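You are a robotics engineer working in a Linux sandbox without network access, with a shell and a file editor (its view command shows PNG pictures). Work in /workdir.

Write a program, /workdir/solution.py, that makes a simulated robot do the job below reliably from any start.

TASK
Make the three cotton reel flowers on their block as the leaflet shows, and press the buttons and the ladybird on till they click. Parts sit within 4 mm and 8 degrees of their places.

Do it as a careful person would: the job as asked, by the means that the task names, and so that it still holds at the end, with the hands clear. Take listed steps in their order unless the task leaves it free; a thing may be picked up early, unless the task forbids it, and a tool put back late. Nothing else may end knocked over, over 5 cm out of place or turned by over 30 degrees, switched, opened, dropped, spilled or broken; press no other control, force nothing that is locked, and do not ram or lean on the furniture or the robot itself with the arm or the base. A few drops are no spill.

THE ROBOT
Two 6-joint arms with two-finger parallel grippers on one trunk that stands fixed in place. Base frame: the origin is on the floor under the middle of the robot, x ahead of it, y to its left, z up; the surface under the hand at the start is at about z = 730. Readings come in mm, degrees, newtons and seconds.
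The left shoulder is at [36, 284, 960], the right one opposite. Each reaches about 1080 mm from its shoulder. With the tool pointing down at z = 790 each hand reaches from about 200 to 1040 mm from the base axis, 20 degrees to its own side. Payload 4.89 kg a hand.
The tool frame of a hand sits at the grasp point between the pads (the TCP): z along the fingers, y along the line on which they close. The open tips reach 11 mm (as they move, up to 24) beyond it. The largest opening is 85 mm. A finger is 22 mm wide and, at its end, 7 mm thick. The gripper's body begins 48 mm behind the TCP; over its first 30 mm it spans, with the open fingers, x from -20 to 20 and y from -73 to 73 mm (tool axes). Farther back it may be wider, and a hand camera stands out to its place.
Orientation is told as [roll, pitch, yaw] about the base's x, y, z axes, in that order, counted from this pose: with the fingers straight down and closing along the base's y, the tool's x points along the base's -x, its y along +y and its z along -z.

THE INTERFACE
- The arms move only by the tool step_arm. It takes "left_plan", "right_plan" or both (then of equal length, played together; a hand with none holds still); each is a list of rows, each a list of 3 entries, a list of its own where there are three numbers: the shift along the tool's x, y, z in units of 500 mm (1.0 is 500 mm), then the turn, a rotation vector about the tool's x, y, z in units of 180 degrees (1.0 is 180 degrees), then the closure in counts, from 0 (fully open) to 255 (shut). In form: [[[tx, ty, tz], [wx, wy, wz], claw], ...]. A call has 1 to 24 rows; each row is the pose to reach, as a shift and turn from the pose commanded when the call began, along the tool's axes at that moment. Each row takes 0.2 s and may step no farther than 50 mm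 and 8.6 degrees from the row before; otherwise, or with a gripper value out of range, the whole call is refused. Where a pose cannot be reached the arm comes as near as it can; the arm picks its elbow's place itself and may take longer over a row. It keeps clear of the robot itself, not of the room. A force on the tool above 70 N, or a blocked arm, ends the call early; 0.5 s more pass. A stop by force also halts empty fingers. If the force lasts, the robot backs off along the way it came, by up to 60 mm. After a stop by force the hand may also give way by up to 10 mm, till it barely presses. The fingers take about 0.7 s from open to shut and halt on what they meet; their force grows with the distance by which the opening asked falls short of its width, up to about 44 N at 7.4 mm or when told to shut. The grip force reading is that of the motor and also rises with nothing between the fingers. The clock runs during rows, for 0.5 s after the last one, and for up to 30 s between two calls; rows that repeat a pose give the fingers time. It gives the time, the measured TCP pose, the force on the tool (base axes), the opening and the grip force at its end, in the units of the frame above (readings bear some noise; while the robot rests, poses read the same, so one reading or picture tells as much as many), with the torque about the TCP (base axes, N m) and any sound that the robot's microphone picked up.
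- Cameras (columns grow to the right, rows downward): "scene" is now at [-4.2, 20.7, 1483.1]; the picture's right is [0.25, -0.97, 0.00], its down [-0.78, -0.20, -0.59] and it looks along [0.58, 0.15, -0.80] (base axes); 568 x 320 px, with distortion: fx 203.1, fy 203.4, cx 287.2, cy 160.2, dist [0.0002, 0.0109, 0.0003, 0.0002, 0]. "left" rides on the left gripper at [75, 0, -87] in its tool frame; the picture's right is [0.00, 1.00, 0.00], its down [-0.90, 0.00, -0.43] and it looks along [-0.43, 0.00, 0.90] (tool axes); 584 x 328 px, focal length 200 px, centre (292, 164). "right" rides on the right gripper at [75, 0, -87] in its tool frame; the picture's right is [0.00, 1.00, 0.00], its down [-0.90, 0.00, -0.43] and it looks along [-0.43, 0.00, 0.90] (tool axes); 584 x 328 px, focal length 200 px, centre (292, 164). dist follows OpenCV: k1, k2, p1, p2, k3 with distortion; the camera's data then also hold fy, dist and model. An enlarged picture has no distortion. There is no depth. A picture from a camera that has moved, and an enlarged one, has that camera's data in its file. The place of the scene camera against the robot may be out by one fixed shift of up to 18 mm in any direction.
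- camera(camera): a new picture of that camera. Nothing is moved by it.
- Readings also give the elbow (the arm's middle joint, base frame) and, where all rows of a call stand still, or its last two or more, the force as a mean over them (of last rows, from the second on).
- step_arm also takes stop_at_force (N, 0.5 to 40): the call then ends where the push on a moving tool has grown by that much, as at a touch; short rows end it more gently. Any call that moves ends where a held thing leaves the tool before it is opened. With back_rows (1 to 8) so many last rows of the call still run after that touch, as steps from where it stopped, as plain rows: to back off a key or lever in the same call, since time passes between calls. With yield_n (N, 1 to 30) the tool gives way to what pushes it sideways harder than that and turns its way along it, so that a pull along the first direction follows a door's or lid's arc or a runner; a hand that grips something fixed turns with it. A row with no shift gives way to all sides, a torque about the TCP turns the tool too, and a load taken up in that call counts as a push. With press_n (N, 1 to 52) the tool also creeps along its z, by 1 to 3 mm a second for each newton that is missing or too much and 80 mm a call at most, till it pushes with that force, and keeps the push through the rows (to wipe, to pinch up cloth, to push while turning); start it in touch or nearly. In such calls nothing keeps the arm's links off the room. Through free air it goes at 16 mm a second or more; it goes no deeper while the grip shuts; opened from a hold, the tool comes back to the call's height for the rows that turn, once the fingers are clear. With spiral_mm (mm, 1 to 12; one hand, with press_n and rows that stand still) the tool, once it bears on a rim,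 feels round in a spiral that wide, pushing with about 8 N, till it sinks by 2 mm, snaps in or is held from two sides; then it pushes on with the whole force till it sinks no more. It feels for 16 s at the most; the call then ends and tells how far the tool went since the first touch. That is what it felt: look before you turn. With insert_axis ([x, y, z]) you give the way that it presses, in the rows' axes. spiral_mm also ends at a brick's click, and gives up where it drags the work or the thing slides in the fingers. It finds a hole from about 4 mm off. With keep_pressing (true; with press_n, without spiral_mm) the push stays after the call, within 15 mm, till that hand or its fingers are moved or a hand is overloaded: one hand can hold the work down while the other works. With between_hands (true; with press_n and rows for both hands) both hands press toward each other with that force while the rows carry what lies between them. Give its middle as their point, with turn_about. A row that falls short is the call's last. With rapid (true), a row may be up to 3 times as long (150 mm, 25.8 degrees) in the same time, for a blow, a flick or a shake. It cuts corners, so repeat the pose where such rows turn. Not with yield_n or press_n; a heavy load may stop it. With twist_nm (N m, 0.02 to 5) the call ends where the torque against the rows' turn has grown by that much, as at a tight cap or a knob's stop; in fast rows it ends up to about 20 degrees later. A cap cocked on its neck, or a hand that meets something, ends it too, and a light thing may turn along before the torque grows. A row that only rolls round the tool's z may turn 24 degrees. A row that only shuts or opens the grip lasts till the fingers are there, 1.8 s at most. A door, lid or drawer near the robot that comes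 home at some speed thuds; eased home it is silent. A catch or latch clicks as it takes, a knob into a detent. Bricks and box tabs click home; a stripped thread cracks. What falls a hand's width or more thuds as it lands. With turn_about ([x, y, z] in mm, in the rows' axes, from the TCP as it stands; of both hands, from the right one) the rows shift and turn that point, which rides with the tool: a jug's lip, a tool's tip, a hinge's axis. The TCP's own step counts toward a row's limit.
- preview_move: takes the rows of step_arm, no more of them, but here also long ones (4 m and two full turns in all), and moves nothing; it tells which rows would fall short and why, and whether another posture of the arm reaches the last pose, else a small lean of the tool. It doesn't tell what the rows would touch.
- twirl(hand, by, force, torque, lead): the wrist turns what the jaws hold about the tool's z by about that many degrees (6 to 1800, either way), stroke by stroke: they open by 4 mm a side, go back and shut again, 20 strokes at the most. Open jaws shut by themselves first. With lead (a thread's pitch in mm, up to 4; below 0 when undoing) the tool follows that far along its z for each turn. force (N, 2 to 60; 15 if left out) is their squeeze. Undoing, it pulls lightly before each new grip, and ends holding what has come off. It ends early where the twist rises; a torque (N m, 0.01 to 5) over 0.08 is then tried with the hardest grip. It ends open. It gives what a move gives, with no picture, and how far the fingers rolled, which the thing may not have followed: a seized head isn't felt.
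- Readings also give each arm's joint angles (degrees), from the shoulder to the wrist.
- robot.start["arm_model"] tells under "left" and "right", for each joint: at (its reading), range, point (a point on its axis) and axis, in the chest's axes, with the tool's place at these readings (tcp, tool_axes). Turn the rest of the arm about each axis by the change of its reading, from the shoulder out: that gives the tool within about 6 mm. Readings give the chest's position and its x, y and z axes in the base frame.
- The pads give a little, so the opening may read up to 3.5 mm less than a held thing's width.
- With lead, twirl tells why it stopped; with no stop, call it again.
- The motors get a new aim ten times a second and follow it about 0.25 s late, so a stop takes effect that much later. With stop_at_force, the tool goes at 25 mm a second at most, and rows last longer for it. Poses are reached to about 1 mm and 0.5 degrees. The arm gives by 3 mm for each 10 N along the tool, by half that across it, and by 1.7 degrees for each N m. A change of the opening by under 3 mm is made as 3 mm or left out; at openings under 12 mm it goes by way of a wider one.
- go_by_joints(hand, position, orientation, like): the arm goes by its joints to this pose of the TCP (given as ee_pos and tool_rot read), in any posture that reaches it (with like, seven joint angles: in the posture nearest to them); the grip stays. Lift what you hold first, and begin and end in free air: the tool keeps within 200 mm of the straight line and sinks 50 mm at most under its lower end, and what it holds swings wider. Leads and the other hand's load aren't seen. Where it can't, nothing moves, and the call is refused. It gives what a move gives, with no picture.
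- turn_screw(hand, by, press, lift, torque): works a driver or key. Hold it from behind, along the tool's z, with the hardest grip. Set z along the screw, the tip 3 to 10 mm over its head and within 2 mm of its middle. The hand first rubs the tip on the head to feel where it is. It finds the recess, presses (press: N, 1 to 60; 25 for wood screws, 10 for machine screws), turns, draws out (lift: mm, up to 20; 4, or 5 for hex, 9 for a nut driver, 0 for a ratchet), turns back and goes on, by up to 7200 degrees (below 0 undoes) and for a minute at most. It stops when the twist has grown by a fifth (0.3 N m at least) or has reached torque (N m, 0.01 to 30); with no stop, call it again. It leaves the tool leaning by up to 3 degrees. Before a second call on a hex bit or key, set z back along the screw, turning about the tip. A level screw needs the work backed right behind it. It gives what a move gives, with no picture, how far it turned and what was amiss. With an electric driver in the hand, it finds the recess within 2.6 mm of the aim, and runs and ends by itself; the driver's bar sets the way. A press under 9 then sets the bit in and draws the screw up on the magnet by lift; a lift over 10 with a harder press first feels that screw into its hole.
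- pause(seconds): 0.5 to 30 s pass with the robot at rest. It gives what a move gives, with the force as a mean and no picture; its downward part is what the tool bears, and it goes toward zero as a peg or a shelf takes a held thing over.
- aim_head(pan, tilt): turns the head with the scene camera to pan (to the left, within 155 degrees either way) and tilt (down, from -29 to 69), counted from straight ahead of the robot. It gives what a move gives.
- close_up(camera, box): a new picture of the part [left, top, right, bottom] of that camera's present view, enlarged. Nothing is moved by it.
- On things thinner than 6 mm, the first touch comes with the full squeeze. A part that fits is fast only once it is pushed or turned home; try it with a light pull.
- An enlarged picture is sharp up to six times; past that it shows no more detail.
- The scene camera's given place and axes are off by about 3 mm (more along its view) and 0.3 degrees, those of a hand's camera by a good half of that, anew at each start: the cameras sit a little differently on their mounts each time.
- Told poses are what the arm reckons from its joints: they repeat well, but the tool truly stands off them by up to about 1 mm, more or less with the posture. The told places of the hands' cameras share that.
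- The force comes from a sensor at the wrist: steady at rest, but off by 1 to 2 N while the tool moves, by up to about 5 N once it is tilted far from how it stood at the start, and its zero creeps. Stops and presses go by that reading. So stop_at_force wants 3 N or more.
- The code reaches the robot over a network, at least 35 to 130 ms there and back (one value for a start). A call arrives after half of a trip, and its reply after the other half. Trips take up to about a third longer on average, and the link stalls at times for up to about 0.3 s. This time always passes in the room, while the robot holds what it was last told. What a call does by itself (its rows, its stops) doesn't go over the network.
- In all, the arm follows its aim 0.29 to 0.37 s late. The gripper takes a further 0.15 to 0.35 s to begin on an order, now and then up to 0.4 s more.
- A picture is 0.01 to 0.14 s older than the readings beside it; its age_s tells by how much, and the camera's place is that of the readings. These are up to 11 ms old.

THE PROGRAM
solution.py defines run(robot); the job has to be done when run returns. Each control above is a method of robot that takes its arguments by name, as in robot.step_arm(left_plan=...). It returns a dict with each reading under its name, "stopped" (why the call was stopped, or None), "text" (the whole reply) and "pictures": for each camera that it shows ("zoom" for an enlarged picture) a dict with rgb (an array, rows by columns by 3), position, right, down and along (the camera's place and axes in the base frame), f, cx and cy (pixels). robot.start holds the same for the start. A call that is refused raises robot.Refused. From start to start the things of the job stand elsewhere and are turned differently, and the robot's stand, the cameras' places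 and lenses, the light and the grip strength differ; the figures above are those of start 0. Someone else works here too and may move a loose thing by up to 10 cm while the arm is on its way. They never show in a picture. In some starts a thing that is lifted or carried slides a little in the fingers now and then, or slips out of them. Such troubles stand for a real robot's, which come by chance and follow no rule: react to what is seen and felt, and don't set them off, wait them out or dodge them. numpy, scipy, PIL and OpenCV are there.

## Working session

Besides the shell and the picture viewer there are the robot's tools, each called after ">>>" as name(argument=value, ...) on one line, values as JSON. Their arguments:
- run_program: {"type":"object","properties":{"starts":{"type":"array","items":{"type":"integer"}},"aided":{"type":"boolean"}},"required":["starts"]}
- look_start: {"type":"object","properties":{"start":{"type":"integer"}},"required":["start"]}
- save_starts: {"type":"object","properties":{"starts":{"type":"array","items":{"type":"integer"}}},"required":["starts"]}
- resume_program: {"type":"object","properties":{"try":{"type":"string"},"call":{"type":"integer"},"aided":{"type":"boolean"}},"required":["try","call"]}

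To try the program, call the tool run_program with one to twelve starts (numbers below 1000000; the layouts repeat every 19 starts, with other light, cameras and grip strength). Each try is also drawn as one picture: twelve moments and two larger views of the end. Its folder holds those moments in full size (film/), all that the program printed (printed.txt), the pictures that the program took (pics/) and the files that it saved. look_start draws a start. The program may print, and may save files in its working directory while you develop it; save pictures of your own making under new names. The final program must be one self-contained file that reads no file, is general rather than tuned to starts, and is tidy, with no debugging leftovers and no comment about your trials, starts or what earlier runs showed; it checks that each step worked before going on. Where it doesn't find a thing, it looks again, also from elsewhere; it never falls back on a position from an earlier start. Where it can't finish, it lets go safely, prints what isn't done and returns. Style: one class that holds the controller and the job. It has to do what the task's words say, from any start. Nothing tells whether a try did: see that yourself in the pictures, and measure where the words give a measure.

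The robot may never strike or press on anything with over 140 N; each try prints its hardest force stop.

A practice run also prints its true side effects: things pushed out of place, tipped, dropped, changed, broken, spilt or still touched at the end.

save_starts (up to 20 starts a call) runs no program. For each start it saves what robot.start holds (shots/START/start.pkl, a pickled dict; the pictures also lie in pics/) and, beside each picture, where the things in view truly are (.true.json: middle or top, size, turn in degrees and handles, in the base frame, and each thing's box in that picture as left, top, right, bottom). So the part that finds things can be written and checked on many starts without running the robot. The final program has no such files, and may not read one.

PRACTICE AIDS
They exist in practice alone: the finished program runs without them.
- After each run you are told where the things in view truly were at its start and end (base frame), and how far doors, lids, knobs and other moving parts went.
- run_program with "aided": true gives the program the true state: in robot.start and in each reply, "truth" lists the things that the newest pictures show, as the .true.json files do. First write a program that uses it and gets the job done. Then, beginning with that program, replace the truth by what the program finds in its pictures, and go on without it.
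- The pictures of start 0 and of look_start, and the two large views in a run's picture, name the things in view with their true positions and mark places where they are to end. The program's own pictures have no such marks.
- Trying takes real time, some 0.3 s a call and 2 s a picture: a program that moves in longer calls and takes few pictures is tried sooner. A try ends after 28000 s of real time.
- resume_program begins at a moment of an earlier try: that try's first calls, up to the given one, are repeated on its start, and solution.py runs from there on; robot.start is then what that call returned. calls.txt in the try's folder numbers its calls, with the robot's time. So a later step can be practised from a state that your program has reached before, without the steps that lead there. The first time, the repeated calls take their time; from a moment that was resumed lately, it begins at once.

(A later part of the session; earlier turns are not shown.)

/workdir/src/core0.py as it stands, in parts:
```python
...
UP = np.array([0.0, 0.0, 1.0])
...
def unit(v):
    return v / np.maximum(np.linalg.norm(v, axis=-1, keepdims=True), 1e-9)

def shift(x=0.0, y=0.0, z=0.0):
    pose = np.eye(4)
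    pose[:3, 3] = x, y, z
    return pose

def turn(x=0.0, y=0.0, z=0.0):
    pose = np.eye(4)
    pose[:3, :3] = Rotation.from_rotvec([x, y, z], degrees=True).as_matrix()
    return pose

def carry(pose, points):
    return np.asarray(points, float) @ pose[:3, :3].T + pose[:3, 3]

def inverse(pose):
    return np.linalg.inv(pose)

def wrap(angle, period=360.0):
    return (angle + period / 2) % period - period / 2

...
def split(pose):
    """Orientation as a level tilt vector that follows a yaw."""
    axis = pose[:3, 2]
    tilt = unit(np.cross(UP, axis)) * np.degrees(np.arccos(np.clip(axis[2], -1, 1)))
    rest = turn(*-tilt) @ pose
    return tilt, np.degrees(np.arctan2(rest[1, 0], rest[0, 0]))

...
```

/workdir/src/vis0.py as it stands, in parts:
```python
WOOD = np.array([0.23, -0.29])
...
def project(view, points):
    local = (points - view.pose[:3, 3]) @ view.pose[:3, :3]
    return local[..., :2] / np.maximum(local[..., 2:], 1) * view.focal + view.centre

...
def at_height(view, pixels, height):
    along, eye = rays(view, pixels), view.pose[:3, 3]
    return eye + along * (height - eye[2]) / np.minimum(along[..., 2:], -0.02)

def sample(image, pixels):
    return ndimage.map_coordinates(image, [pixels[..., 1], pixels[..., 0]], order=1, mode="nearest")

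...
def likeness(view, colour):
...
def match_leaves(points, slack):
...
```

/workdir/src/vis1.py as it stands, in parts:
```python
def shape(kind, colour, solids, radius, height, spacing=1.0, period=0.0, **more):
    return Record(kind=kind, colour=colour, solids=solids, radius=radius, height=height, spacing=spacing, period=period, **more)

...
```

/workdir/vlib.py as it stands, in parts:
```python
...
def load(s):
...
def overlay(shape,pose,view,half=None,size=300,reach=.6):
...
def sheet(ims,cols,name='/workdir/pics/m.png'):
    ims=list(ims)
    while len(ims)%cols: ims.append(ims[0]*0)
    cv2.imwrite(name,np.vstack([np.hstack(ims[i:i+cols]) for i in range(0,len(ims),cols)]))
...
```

View /workdir/pics/m.png

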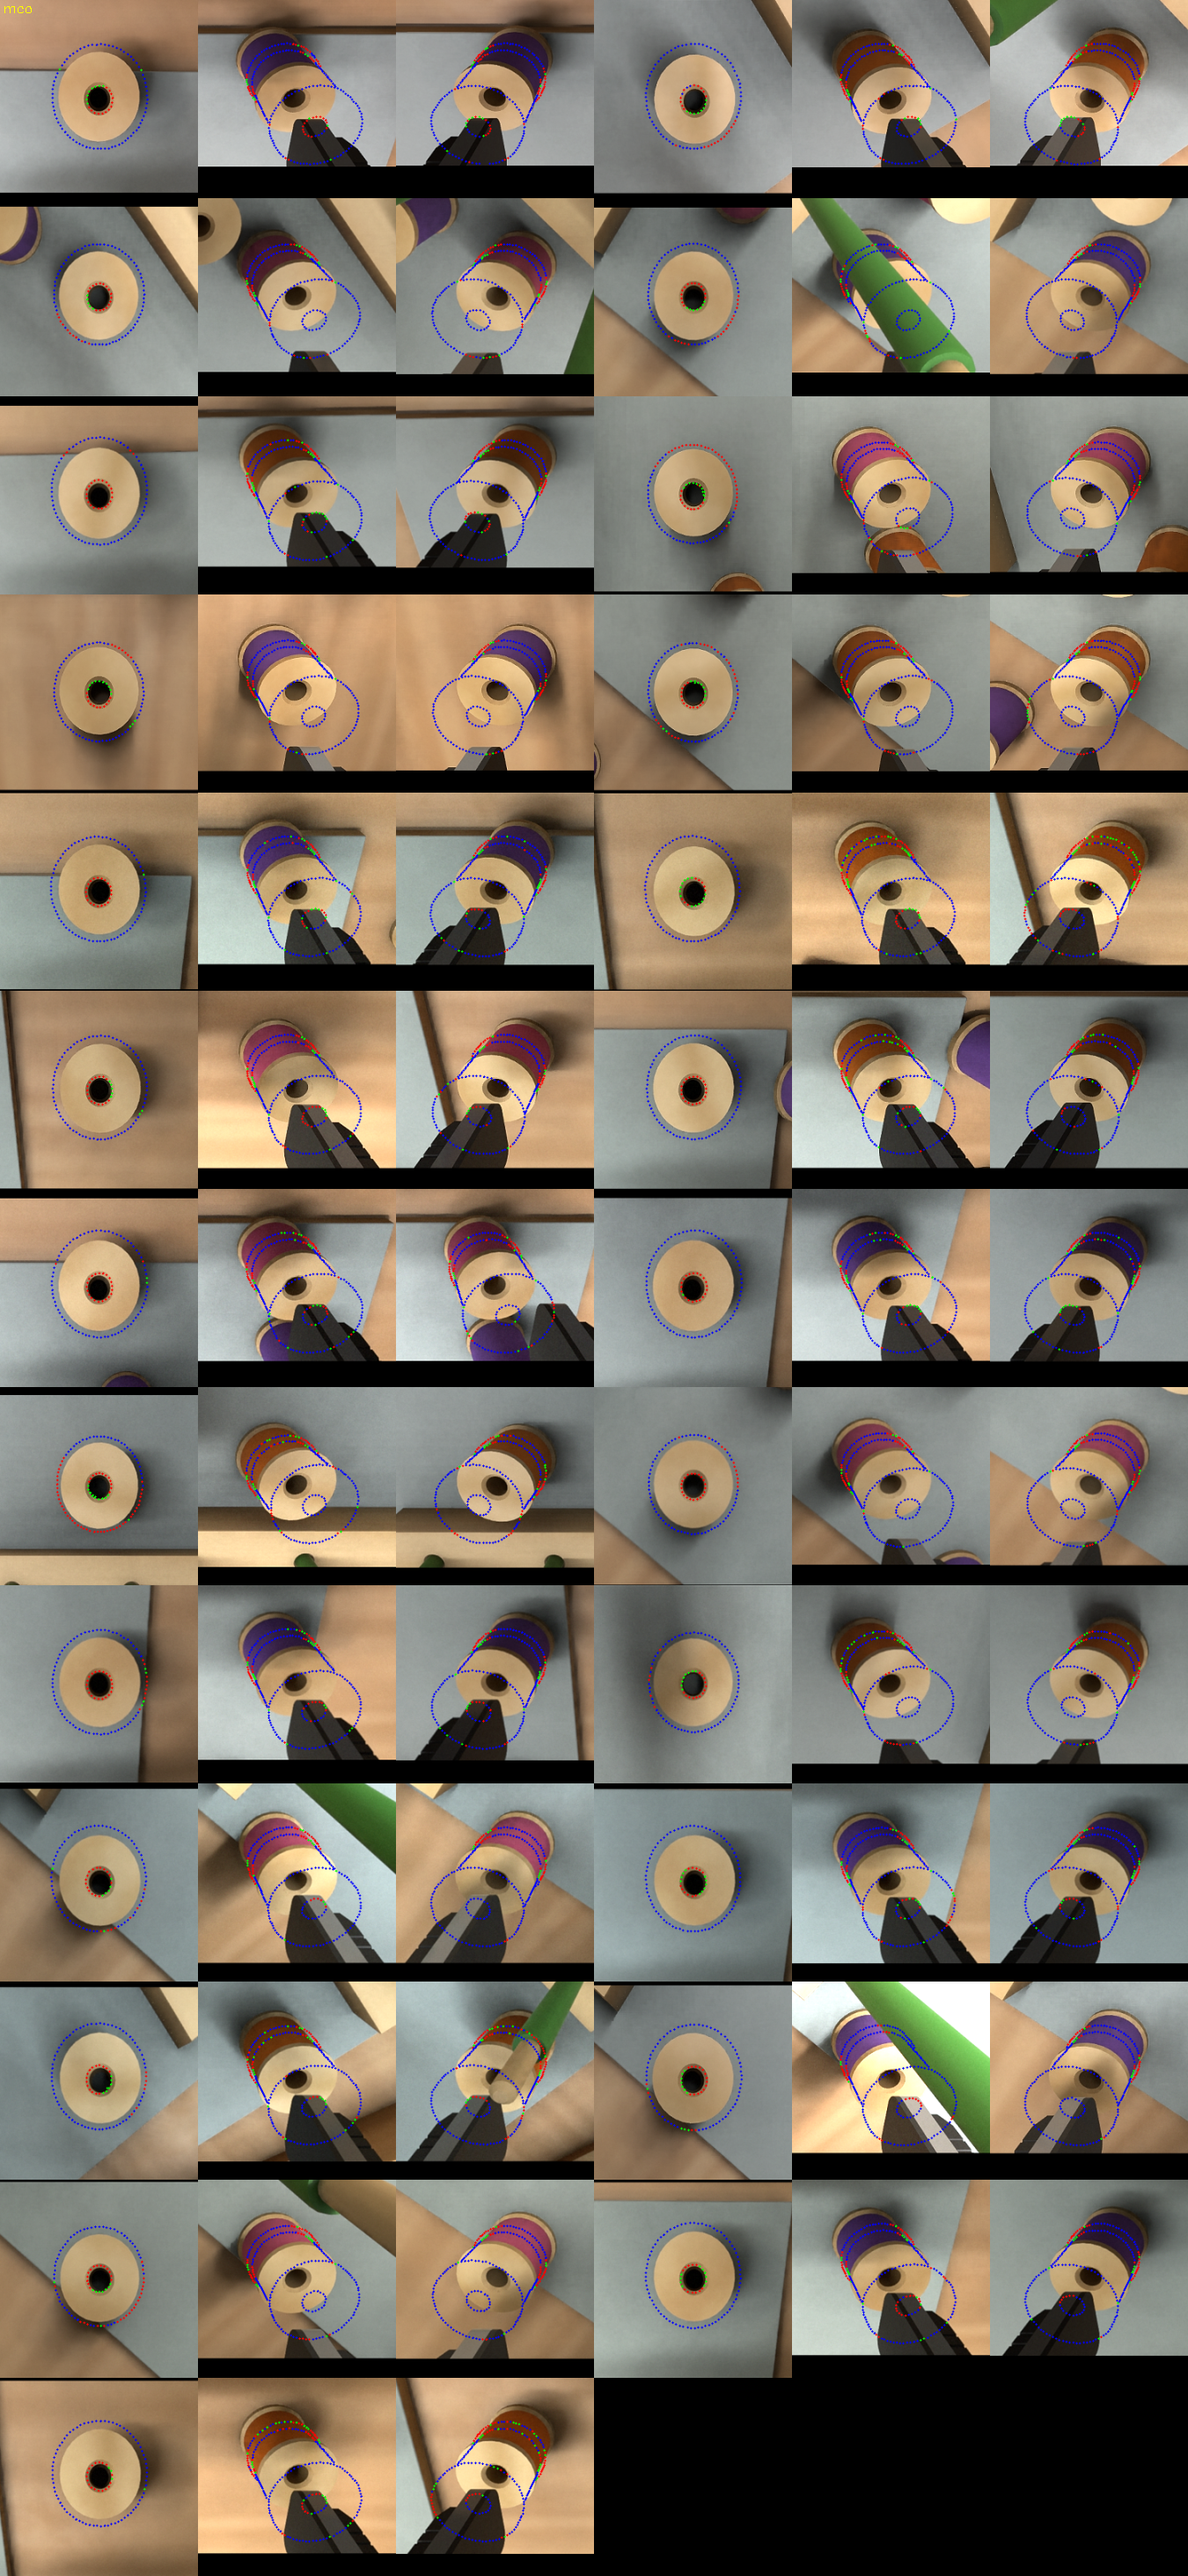

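```bash
cd /workdir
cat > src/vis2.py <<'E'

LEAFLET = np.array([(0, -210, 0), (0, 210, 0), (135, 210, 265), (135, -210, 265)], float)
BOARD = np.array([(-140, -100, 8), (-140, 100, 8), (140, 100, 8), (140, -100, 8)], float)

def mosaic(tiles, table, grain=1.5):
    """Joins pictures taken from one place into a single view that looks straight down."""
    pose = shift(*tiles[0].pose[:3, 3]) @ turn(z=-90) @ turn(x=180)
    size = (int(1400 / grain), int(800 / grain))
    view = Record(pose=pose, told=pose, focal=(pose[2, 3] - table) / grain, centre=np.zeros(2), maps={})
    view.centre = -project(view, np.array([1000, 880, table]))
    points = at_height(view, np.dstack(np.meshgrid(np.arange(size[0]), np.arange(size[1]))), table)
    joined, best = np.zeros(size[::-1] + (3,), np.float32), np.zeros(size[::-1]); view.rgb=np.zeros(size[::-1]+(3,),np.uint8)
    for tile in tiles:
        pixels = project(tile, points).astype(np.float32)
        margin = np.minimum(pixels, np.array(tile.light.shape[::-1]) - 1 - pixels).min(2)
        better = margin > best
        joined[better] = cv2.remap(np.dstack([tile.light, tile.tint]), pixels, None, cv2.INTER_LINEAR)[better]
        view.rgb[better] = cv2.remap(tile.rgb, pixels, None, cv2.INTER_LINEAR)[better]
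        best = np.maximum(best, margin)
    view.light, view.tint = joined[..., 0], joined[..., 1:]
    return view

def paleness(view):
    """+1 on paper and boards, -1 on wood, 0 where it is too dark to tell."""
    return np.clip((0.2 - view.tint @ unit(WOOD)) / 0.1, -1, 1) * (view.light > 3.3)

def best_placing(view, image, inner, outer, xs, ys, table):
    """The level pose at which the image is highest at the inner points and lowest at the outer ones."""
    points, signs = np.vstack([inner, outer]), np.r_[np.ones(len(inner)) / len(inner), -np.ones(len(outer)) / len(outer)] / 2
    grid, image = np.meshgrid(xs, ys, np.arange(-12, 13, 4)), image.astype(np.float32)
    for blur, step in ((4, 2.5), (1.5, 0.8), (1, 0)):
        x, y, yaw = (g.reshape(-1, 1) for g in grid)
        level = (points[:, 0] + 1j * points[:, 1]) * np.exp(1j * np.radians(yaw)) + x + 1j * y
        world = np.dstack([level.real, level.imag, 0 * x + points[:, 2] + table])
        scores = sample(cv2.GaussianBlur(image, (0, 0), blur), project(view, world)) @ signs
        k = scores.argmax()
        grid = np.meshgrid(*(v[k, 0] + np.arange(-4, 5) * step * s for v, s in ((x, 1), (y, 1), (yaw, 0.4))))
    return shift(x[k, 0], y[k, 0], table) @ turn(z=yaw[k, 0]), scores[k]

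def border(corners, counts, gap):
    """Points just inside and just outside a flat outline, so many along each side."""
    inner, outer = [], []
    for a, b, c, count in zip(corners, np.roll(corners, -1, 0), np.roll(corners, -2, 0), counts):
        line = np.linspace(a, b, count + 2)[1:-1]
        inner.append(line + gap * unit(c - b))
        outer.append(line - gap * unit(c - b))
    return np.vstack(inner), np.vstack(outer)

def find_leaflet(view, table):
    foot = np.vstack([LEAFLET[:2], LEAFLET[[1, 0]] + 0.35 * (LEAFLET[2] - LEAFLET[1])])
    inner, outer = border(foot, (16, 7, 0, 7), 5)
    inner = np.vstack([inner, border(foot, (10, 0, 0, 0), 45)[0]])
    return best_placing(view, paleness(view), inner, outer, np.arange(450, 860, 8), np.arange(-150, 450, 8), table)

def blank(image, view, points):
    hull = cv2.convexHull(np.clip(project(view, points), -4000, 4000).astype(np.int32))
    cv2.fillConvexPoly(image, hull, 0)

def find_boards(view, leaflet):
    image = paleness(view).astype(np.float32)
    blank(image, view, carry(leaflet, LEAFLET))
    inner, outer = border(BOARD, (7, 9, 7, 9), 6)
    inner = np.vstack([inner, border(BOARD, (3, 3, 3, 3), 50)[0]])
    x, y, table = leaflet[:3, 3]
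    return [best_placing(view, image, inner, outer, np.arange(x - 270, x - 20, 8), y + side * np.arange(150, 420, 8), table) for side in (1, -1)]

def clumps(view, colour, height, allowed, gap=4.0):
    """Patches of a colour, with near ones joined, as they would lie at a height."""
    mask = cv2.morphologyEx(((likeness(view, colour) > 0) & (allowed > 0)).astype(np.uint8), cv2.MORPH_OPEN, np.ones((2, 2), np.uint8))
    grow = int(gap * view.focal / (view.pose[2, 3] - height) / 2)
    labels = ndimage.label(cv2.dilate(mask, np.ones((2 * grow + 1,) * 2, np.uint8)))[0] * mask
    found = []
    for number, box in enumerate(ndimage.find_objects(labels), 1):
        pixels = np.argwhere(labels[box] == number)[:, ::-1] + (box[1].start, box[0].start)
        points = at_height(view, pixels, height)
        areas = ((points - view.pose[:3, 3]) @ view.pose[:3, 2]) ** 3 / view.focal ** 2 / (view.pose[2, 3] - height)
        middle = areas @ points / areas.sum()
        across = unit(np.cross(UP, middle - view.pose[:3, 3] + 1e-6))
        found.append(Record(middle=middle, area=areas.sum(), points=points, pixels=pixels, width=np.ptp(points @ across),
                            vivid=np.percentile(likeness(view, colour)[pixels[:, 1], pixels[:, 0]], 90),
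                            length=max(cv2.minAreaRect(points[:, :2].astype(np.float32))[1])))
    return found
E
cat > t_sur.py <<'E'
from vlib import *
exec(open('/workdir/src/vis1.py').read()); exec(open('/workdir/src/vis2.py').read())
ims=[]; ST={}
for s in range(19,29):
    V,T,cal=load(s); t0=time.time(); m=mosaic([v['v'] for v in V if v['tag']=='tile'],730)
    Lf,a=find_leaflet(m,730); B=find_boards(m,Lf)
    al=np.ones(m.light.shape,np.uint8); blank(al,m,carry(Lf,LEAFLET*[1,1.02,1]-[4,0,0]))
    G=clumps(m,'green',766,al,0); L=[g for g in G if 45<g.area<220 and g.length<35]
    Bl,sc=match_leaves(np.array([g.middle for g in L]),4)
    tb=[t for t in T if 'block' in t['name']][0]; bias=Bl[:3,3]-[*tb['centre'][:2],766]
    tl=[t for t in T if 'long' in t['name']][0]['centre']
    print(s,'leaflet',(Lf[:2,3]-bias[:2]-np.array(tl[:2])-[45,-338]).round(),round(split(Lf)[1],1),round(a,2),'boards',[((inverse(Lf)@b)[:2,3].round().tolist(),round(split(b)[1],1).item(),round(float(c),2)) for b,c in B],'block',bias[:2].round(),round(wrap(split(Bl)[1]-tb['yaw']),1),len(L),round(sc,1),'%.1fs'%(time.time()-t0))
    for col,h in(('green',764),('purple',748),('pink',748),('orange',748),('red',744),('yellow',742)):
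        for c in clumps(m,col,h,al):
            if c.area<40 or (col=='green' and c.area<250): continue
            key={'red':'lady','yellow':'button'}.get(col,col); cand=[t for t in T if key in t['name']]
            d=[np.linalg.norm(at_height(m,project(m,np.array(t['centre'])),h)[:2]-(c.middle-bias)[:2]) for t in cand]; t=cand[np.argmin(d)]
            ST.setdefault(t['name'] if min(d)<30 else 'other '+col,[]).append([c.area,c.width,c.length,c.vivid,min(d),s,*(c.middle[:2]-Lf[:2,3])])
    im=m.rgb[...,::-1].copy()
    for P in [carry(Lf,LEAFLET)]+[carry(b,BOARD) for b,_ in B]: cv2.polylines(im,[project(m,P).astype(np.int32)],True,(0,0,255))
    ims.append(cv2.resize(im,None,fx=.7,fy=.7,interpolation=cv2.INTER_AREA))
for k in sorted(ST):
    a=np.array(ST[k]); print(k,len(a),'min',a.min(0)[:5].round(2),'max',a.max(0)[:5].round(2))
    if 'other' in k: print(a[np.argsort(-a[:,0])][:14].round(2))
sheet(ims[3:5]+ims[7:9],2)
E
python3 t_sur.py
```

```text
19 leaflet [5. 1.] 0.7 0.77 boards [([-139.0, 284.0], 0.0, 0.82), ([-147.0, -280.0], 0.0, 0.85)] block [-3. -9.] -0.2 8 8.0 0.6s
20 leaflet [13.  2.] 2.0 0.78 boards [([-140.0, 284.0], 1.0, 0.76), ([-147.0, -281.0], 1.7, 0.85)] block [-6. -6.] 0.2 9 9.0 0.6s
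21 leaflet [7. 1.] 0.3 0.7 boards [([-143.0, 285.0], -0.7, 0.69), ([-147.0, -282.0], 0.4, 0.84)] block [11. -6.] -0.0 8 7.8 0.6s
22 leaflet [5. 2.] 1.0 0.79 boards [([-139.0, 285.0], 0.3, 0.73), ([-149.0, -279.0], 0.0, 0.92)] block [ 4. -0.] 0.4 9 8.9 0.6s
23 leaflet [5. 1.] 0.3 0.74 boards [([-141.0, 284.0], -0.3, 0.76), ([-147.0, -282.0], 1.3, 0.82)] block [3. 2.] -0.2 9 8.9 0.5s
24 leaflet [4. 2.] -0.7 0.82 boards [([-144.0, 276.0], 0.0, 0.83), ([-139.0, -281.0], 0.7, 0.9)] block [-9.  5.] -0.0 9 9.0 0.6s
25 leaflet [6. 2.] -0.4 0.8 boards [([-145.0, 280.0], 0.3, 0.79), ([-144.0, -281.0], 0.6, 0.92)] block [-4.  2.] -0.3 9 9.0 0.6s
26 leaflet [ 4. -1.] 0.3 0.77 boards [([-140.0, 283.0], -1.3, 0.71), ([-146.0, -280.0], -1.0, 0.86)] block [  3. -12.] -0.9 9 8.9 0.5s
27 leaflet [5. 1.] -0.7 0.77 boards [([-146.0, 274.0], 0.0, 0.76), ([-142.0, -281.0], 0.7, 0.86)] block [-5. -6.] 0.1 9 9.0 0.5s
28 leaflet [5. 1.] 0.7 0.79 boards [([-140.0, 284.0], 0.3, 0.76), ([-148.0, -279.0], 0.3, 0.92)] block [1. 2.] 0.2 9 8.9 0.6s
long green stem 10 min [991.54   6.92 149.82   0.63   7.68] max [1251.6     9.04  178.35    0.69   24.13]
medium green stem 10 min [625.86   6.21 106.04   0.58   3.99] max [833.04   9.12 126.42   0.66  14.95]
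orange cotton reel 10 min [373.15  25.41  26.06   0.26   7.84] max [840.69  29.31  36.14   0.44  14.48]
orange tin flower 10 min [1166.62   46.21   45.56    0.22    2.12] max [1412.76   51.97   50.47    0.42    7.22]
other orange 1 min [ 79.32  18.95  22.57   0.02 168.84] max [ 79.32  18.95  22.57   0.02 168.84]
[[  79.32   18.95   22.57    0.02  168.84   20.   -184.72  103.  ]]
other pink 1 min [ 96.48   8.11  26.49   0.17 131.07] max [ 96.48   8.11  26.49   0.17 131.07]
[[  96.48    8.11   26.49    0.17  131.07   21.   -136.49  436.  ]]
other yellow 13 min [ 54.49   5.93   7.38   0.03 647.75] max [34817.     163.03   306.52     0.3    916.06]
[[34817.     162.16   295.84     0.26   748.3     23.      88.74   527.21]
 [33774.02   158.19   288.12     0.26   781.86    25.      79.44   512.83]
 [33294.63   163.03   306.52     0.27   792.39    28.      81.7    522.14]
 [33165.26   159.59   290.14     0.26   791.61    20.      90.04   523.62]
 [33139.04   162.28   301.55     0.26   784.2     19.      81.19   519.65]
 [32954.12   152.65   291.44     0.27   795.11    21.      79.08   521.85]
 [32822.32   158.64   286.68     0.26   773.46    24.      83.12   513.49]
 [31765.58   158.36   284.72     0.28   812.16    26.      80.49   514.96]
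 [31394.22   155.14   296.28     0.26   741.83    27.      78.07   505.95]
 [30621.44   161.56   284.56     0.3    768.34    22.      70.5    516.08]
 [  217.84     5.93    52.54     0.09   647.75    23.      71.37   426.28]
 [  156.85    17.53    22.14     0.03   897.52    24.     154.78   616.1 ]
 [   54.49     7.28     7.38     0.03   916.06    22.     167.4    634.13]]
pink cotton reel 10 min [490.76  26.53  27.13   0.4    6.72] max [892.16  30.42  37.97   0.46  15.16]
pink tin flower 10 min [956.13  45.15  43.23   0.41   1.9 ] max [1494.43   54.04   54.85    0.53    5.96]
purple cotton reel 10 min [537.98  25.4   27.94   0.35   5.92] max [831.48  29.82  33.83   0.39  14.44]
purple tin flower 10 min [1117.29   42.84   44.52    0.32    1.33] max [1519.39   53.61   52.29    0.46    6.28]
short green stem 10 min [369.36   5.31  69.21   0.51   0.8 ] max [502.69   9.1   83.85   0.67   9.27]
wooden ladybird 10 min [422.62  20.63  23.55   0.52   0.96] max [520.02  22.48  27.97   0.6    4.46]
yellow button 30 min [407.46  20.18  22.14   0.35   0.54] max [583.99  23.47  29.52   1.01   7.9 ]
```

View /workdir/pics/m.png

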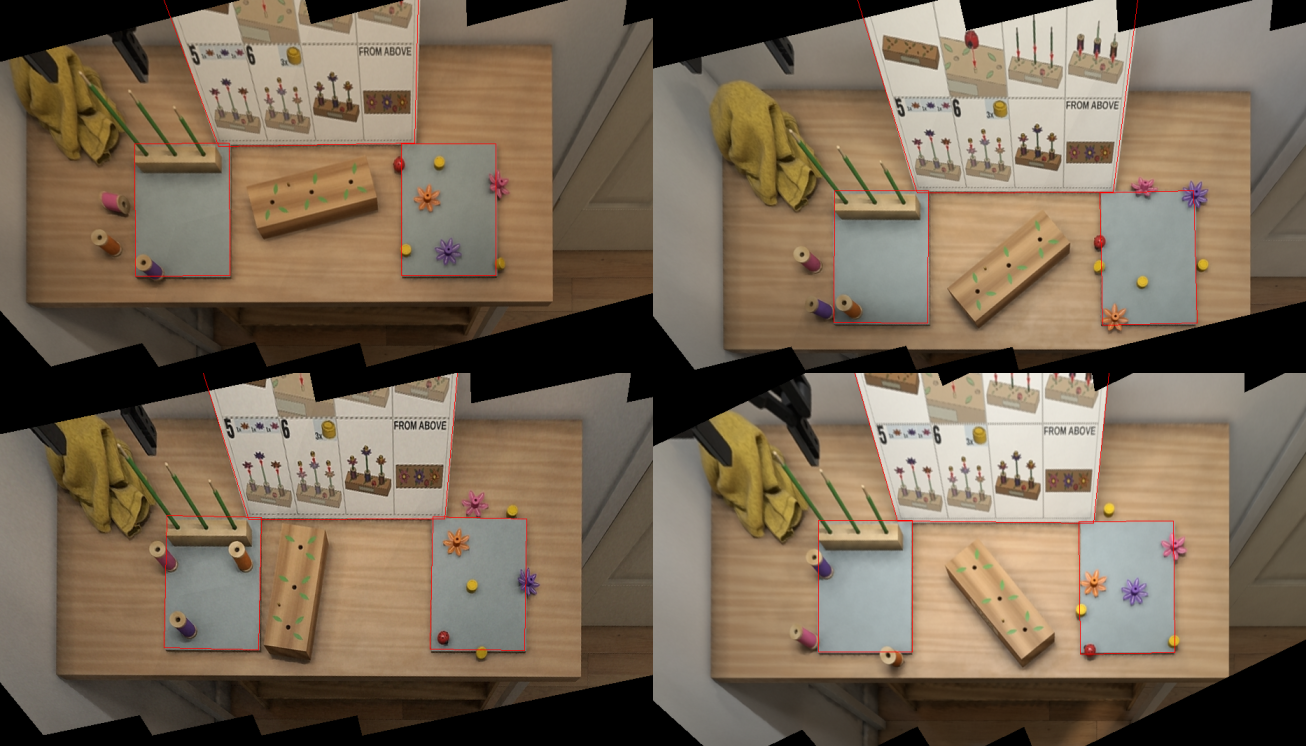

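```bash
cd /workdir && ls -la . src && cat src/core0.py
```

```text
.:
total 180
drwxr-xr-x  7 agent agent  4096 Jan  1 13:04 .
drwxr-xr-x 22 root  root   4096 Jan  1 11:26 ..
-rw-r--r--  1 agent agent 28380 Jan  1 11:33 all_truth.txt
-rw-r--r--  1 agent agent  2617 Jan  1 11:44 cal.py
-rw-r--r--  1 agent agent   357 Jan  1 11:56 cal0.pkl
-rw-r--r--  1 agent agent  3046 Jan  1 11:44 cal2.py
-rw-r--r--  1 agent agent  3120 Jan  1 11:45 cal3.py
-rw-r--r--  1 agent agent  2506 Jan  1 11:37 dev0.py
-rw-r--r--  1 agent agent  3105 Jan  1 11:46 dev1.py
-rw-r--r--  1 agent agent 15463 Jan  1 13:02 fit_button.pkl
-rw-r--r--  1 agent agent  2289 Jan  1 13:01 fit_cotton.pkl
-rw-r--r--  1 agent agent  4337 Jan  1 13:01 fit_orange tin.pkl
-rw-r--r--  1 agent agent 12003 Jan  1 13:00 fit_tin.pkl
-rw-r--r--  1 agent agent  3289 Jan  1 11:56 g2.py
-rw-r--r--  1 agent agent  3756 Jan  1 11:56 geo.py
-rw-r--r--  1 agent agent   625 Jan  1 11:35 mont.py
-rw-r--r--  1 agent agent   551 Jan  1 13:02 o1.txt
-rw-r--r--  1 agent agent   875 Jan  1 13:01 o2.txt
drwxr-xr-x  2 agent agent  4096 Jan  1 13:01 pics
drwxr-xr-x 25 agent agent  4096 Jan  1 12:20 runs
drwxr-xr-x 21 agent agent  4096 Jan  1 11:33 shots
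-rw-r--r--  1 agent agent  9552 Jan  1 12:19 solution.py
drwxr-xr-x  2 agent agent  4096 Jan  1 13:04 src
drwxr-xr-x  3 agent agent  4096 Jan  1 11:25 start0
-rw-r--r--  1 agent agent  1809 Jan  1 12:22 t_col.py
-rw-r--r--  1 agent agent  1587 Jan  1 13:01 t_fit.py
-rw-r--r--  1 agent agent  1983 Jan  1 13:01 t_or.py
-rw-r--r--  1 agent agent  2419 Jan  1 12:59 t_shape.py
-rw-r--r--  1 agent agent  2030 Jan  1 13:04 t_sur.py
-rw-r--r--  1 agent agent  3338 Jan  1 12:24 vlib.py

src:
total 56
drwxr-xr-x 2 agent agent 4096 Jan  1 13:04 .
drwxr-xr-x 7 agent agent 4096 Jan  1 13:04 ..
-rw-r--r-- 1 agent agent 4315 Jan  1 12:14 collect.py
-rw-r--r-- 1 agent agent 7313 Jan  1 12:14 core0.py
-rw-r--r-- 1 agent agent 2239 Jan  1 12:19 t1.py
-rw-r--r-- 1 agent agent 9661 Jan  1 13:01 vis0.py
-rw-r--r-- 1 agent agent 5693 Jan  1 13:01 vis1.py
-rw-r--r-- 1 agent agent 5090 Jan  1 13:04 vis2.py
import itertools
from types import SimpleNamespace as Record

import cv2
import numpy as np
from scipy import ndimage
from scipy.optimize import least_squares
from scipy.spatial.transform import Rotation

HANDS = ("left", "right")
UP = np.array([0.0, 0.0, 1.0])
DOWN = np.diag([-1.0, 1.0, -1.0, 1.0])
CAMERA_PLACE = np.array([75.0, 0.0, -87.3])
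CAMERA_TILT = -25.463


def unit(v):
    return v / np.maximum(np.linalg.norm(v, axis=-1, keepdims=True), 1e-9)

def shift(x=0.0, y=0.0, z=0.0):
    pose = np.eye(4)
    pose[:3, 3] = x, y, z
    return pose

def turn(x=0.0, y=0.0, z=0.0):
    pose = np.eye(4)
    pose[:3, :3] = Rotation.from_rotvec([x, y, z], degrees=True).as_matrix()
    return pose

def carry(pose, points):
    return np.asarray(points, float) @ pose[:3, :3].T + pose[:3, 3]

def inverse(pose):
    return np.linalg.inv(pose)

def wrap(angle, period=360.0):
    return (angle + period / 2) % period - period / 2

def rotvec(pose):
    return Rotation.from_matrix(pose[:3, :3]).as_rotvec(degrees=True)

def split(pose):
    """Orientation as a level tilt vector that follows a yaw."""
    axis = pose[:3, 2]
    tilt = unit(np.cross(UP, axis)) * np.degrees(np.arccos(np.clip(axis[2], -1, 1)))
    rest = turn(*-tilt) @ pose
    return tilt, np.degrees(np.arctan2(rest[1, 0], rest[0, 0]))

def tool(point, yaw, lean=0.0):
    return shift(*point) @ turn(z=yaw) @ turn(y=lean) @ DOWN

def fingertip(opening):
    return np.sqrt(57.15 ** 2 - (opening / 2 - 6) ** 2) - 32.85

def prism(pose, half_x, half_y, radius, top):
    yaw = np.arctan2(pose[1, 0], pose[0, 0])
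    return [pose[0, 3], pose[1, 3], np.cos(yaw), np.sin(yaw), half_x, half_y, radius, top]

def hand_spheres(opening):
    tip, face = fingertip(opening), opening / 2
    finger = [(x, face + y, tip, 0.7) for x in (-11, 0, 11) for y in (0, 7)]
    finger += [(x, face + 3.5, tip - z, 4.5) for x in (-7.5, 0, 7.5) for z in (4, 12, 22, 32)]
    finger += [(x, face + y, tip - z, r) for x in (-5, 5) for y, z, r in ((8, 19, 9), (12, 33, 12))]
    finger += [(x, face + y, tip - z, 15) for x in (-8, 8) for y, z in ((20, 50), (4, 52))]
    finger += [(x, y, z, 18) for x in (-6, 6) for y, z in ((face / 2 + 40, tip - 72), (56, -78), (22, -64))]
    spheres = [(x, s * y, z, r) for x, y, z, r in finger for s in (-1, 1)]
    spheres += [(0, 0, -63, 18)] + [(0, 0, z, 43) for z in (-106, -130, -160, -190)]
    spheres += [(80, 0, -98, 23), (55, 0, -100, 15)] + [(-41, 0, z, 23) for z in (-88, -104)]
    return np.array(spheres, float)


class Core:
    def __init__(self, robot):
        self.robot = robot
        self.state = robot.start
        self.aim = {hand: self.tcp(hand) for hand in HANDS}
        self.opening = {hand: 85.0 for hand in HANDS}
        self.base = np.add(robot.start["arm_model"]["left"]["point"][0], robot.start["chest position"])
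        self.table = 730.0

    def tcp(self, hand):
        pose = shift(*self.state[hand + "_ee_pos"])
        pose[:3, :3] = Rotation.from_euler("xyz", self.state[hand + "_tool_rot"], degrees=True).as_matrix()
        return pose @ DOWN

    def arm(self, hand, pose, tight=150):
        side = np.array([1.0, 1.0 if hand == "left" else -1.0, 1.0])
        x, _, z, point = pose[:3].T * side
        wrist = point - 242 * z
        offset = wrist - self.base
        span = np.hypot(*offset[:2])
        if span < 200:
            return None
        heading = np.arctan2(offset[1], offset[0]) + np.arcsin(134 / span)
        ahead = np.array([np.cos(heading), np.sin(heading), 0])
        across = np.array([-ahead[1], ahead[0], 0])
        link = unit(np.cross(z, across))
        knuckle = wrist - 100 * link
        out, up = (knuckle - self.base) @ ahead, knuckle[2] - self.base[2]
        stretch = np.hypot(out, up)
        roll = np.degrees(np.arctan2(np.cross(link, x) @ z, -link @ x))
        if not tight < stretch < 808 or abs(z @ across) > 0.9:
            return None
        rise = np.arctan2(up, out) + np.arccos((425 ** 2 + stretch ** 2 - 392 ** 2) / (850 * stretch))
        elbow = self.base + 425 * (np.cos(rise) * ahead + np.sin(rise) * UP)
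        forearm = np.linspace(elbow, knuckle + 134 * across, 5)
        joints = [knuckle + 67 * across, knuckle - 20 * link, wrist + 20 * link, wrist - 20 * z]
        return Record(roll=roll * side[1], stretch=stretch, links=np.vstack([forearm, joints]) * side)

    def clearance(self, hand, pose, opening, obstacles, extra=None):
        arm = self.arm(hand, pose)
        if arm is None or abs(arm.roll) > 171:
            return -np.inf
        spheres = hand_spheres(opening)
        if extra is not None:
            spheres = np.vstack([spheres, extra])
        points = np.vstack([carry(pose, spheres[:, :3]), arm.links])
        radii = np.r_[spheres[:, 3], np.full(len(arm.links), 65)]
        x, y, cos, sin, half_x, half_y, radius, top = obstacles.T
        dx, dy = points[:, :1] - x, points[:, 1:2] - y
        aside = np.hypot(np.maximum(abs(dx * cos + dy * sin) - half_x, 0), np.maximum(abs(dy * cos - dx * sin) - half_y, 0))
        gap = np.hypot(np.maximum(aside - radius, 0), np.maximum(points[:, 2:] - top, 0))
        return (gap - radii[:, None]).min()

    def line(self, hand, start, end, stride=45.0):
        (tilt0, yaw0), (tilt1, yaw1) = split(start @ DOWN), split(end @ DOWN)
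        spin = wrap(yaw1 - yaw0)
        arms = self.arm(hand, start, 0), self.arm(hand, end, 0)
        if None not in arms:
            spin += 360 * round((arms[1].roll - arms[0].roll - spin) / 360)
        angle = np.hypot(spin, np.linalg.norm(tilt1 - tilt0)) + 0.5 * min(abs(spin), np.linalg.norm(tilt1 - tilt0))
        count = int(max(np.linalg.norm(end[:3, 3] - start[:3, 3]) / stride, angle / 8)) + 1
        return [shift(*(start + t * (end - start))[:3, 3]) @ turn(*(tilt0 + t * (tilt1 - tilt0))) @ turn(z=yaw0 + t * spin) @ DOWN
                for t in np.arange(1, count + 1) / count]

    def follow(self, hand, poses, settle=0, **options):
        poses = list(poses) + list(poses[-1:]) * settle
        claw = int(round(255 * (1 - self.opening[hand] / 85)))
        for first in range(0, len(poses), 20):
            chunk = poses[first:first + 20]
            steps = [inverse(self.aim[hand]) @ pose for pose in chunk]
            rows = [[list(s[:3, 3] / 500), list(rotvec(s) / 180), claw] for s in steps]
            self.state = self.robot.step_arm(**{hand + "_plan": rows}, **options)
            self.aim[hand] = chunk[-1]
            if self.state["stopped"] or "press_n" in options:
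                self.aim[hand] = self.tcp(hand)
                return not self.state["stopped"]
        return True

    def move(self, hand, pose, stride=45.0, settle=2, **options):
        return self.follow(hand, self.line(hand, self.aim[hand], pose, stride), settle, **options)

    def route(self, hand, goal, obstacles):
        start = self.aim[hand]
        for height in np.arange(max(start[2, 3], goal[2, 3]), 1250, 25):
            way = [shift(z=height - pose[2, 3]) @ pose for pose in (start, goal)]
            across = self.line(hand, *way, 25)
            if all(self.clearance(hand, pose, self.opening[hand], obstacles) > 12 for pose in across[:-1]):
                return [pose for a, b in zip([start] + way, way + [goal]) for pose in self.line(hand, a, b)]
        return None
```

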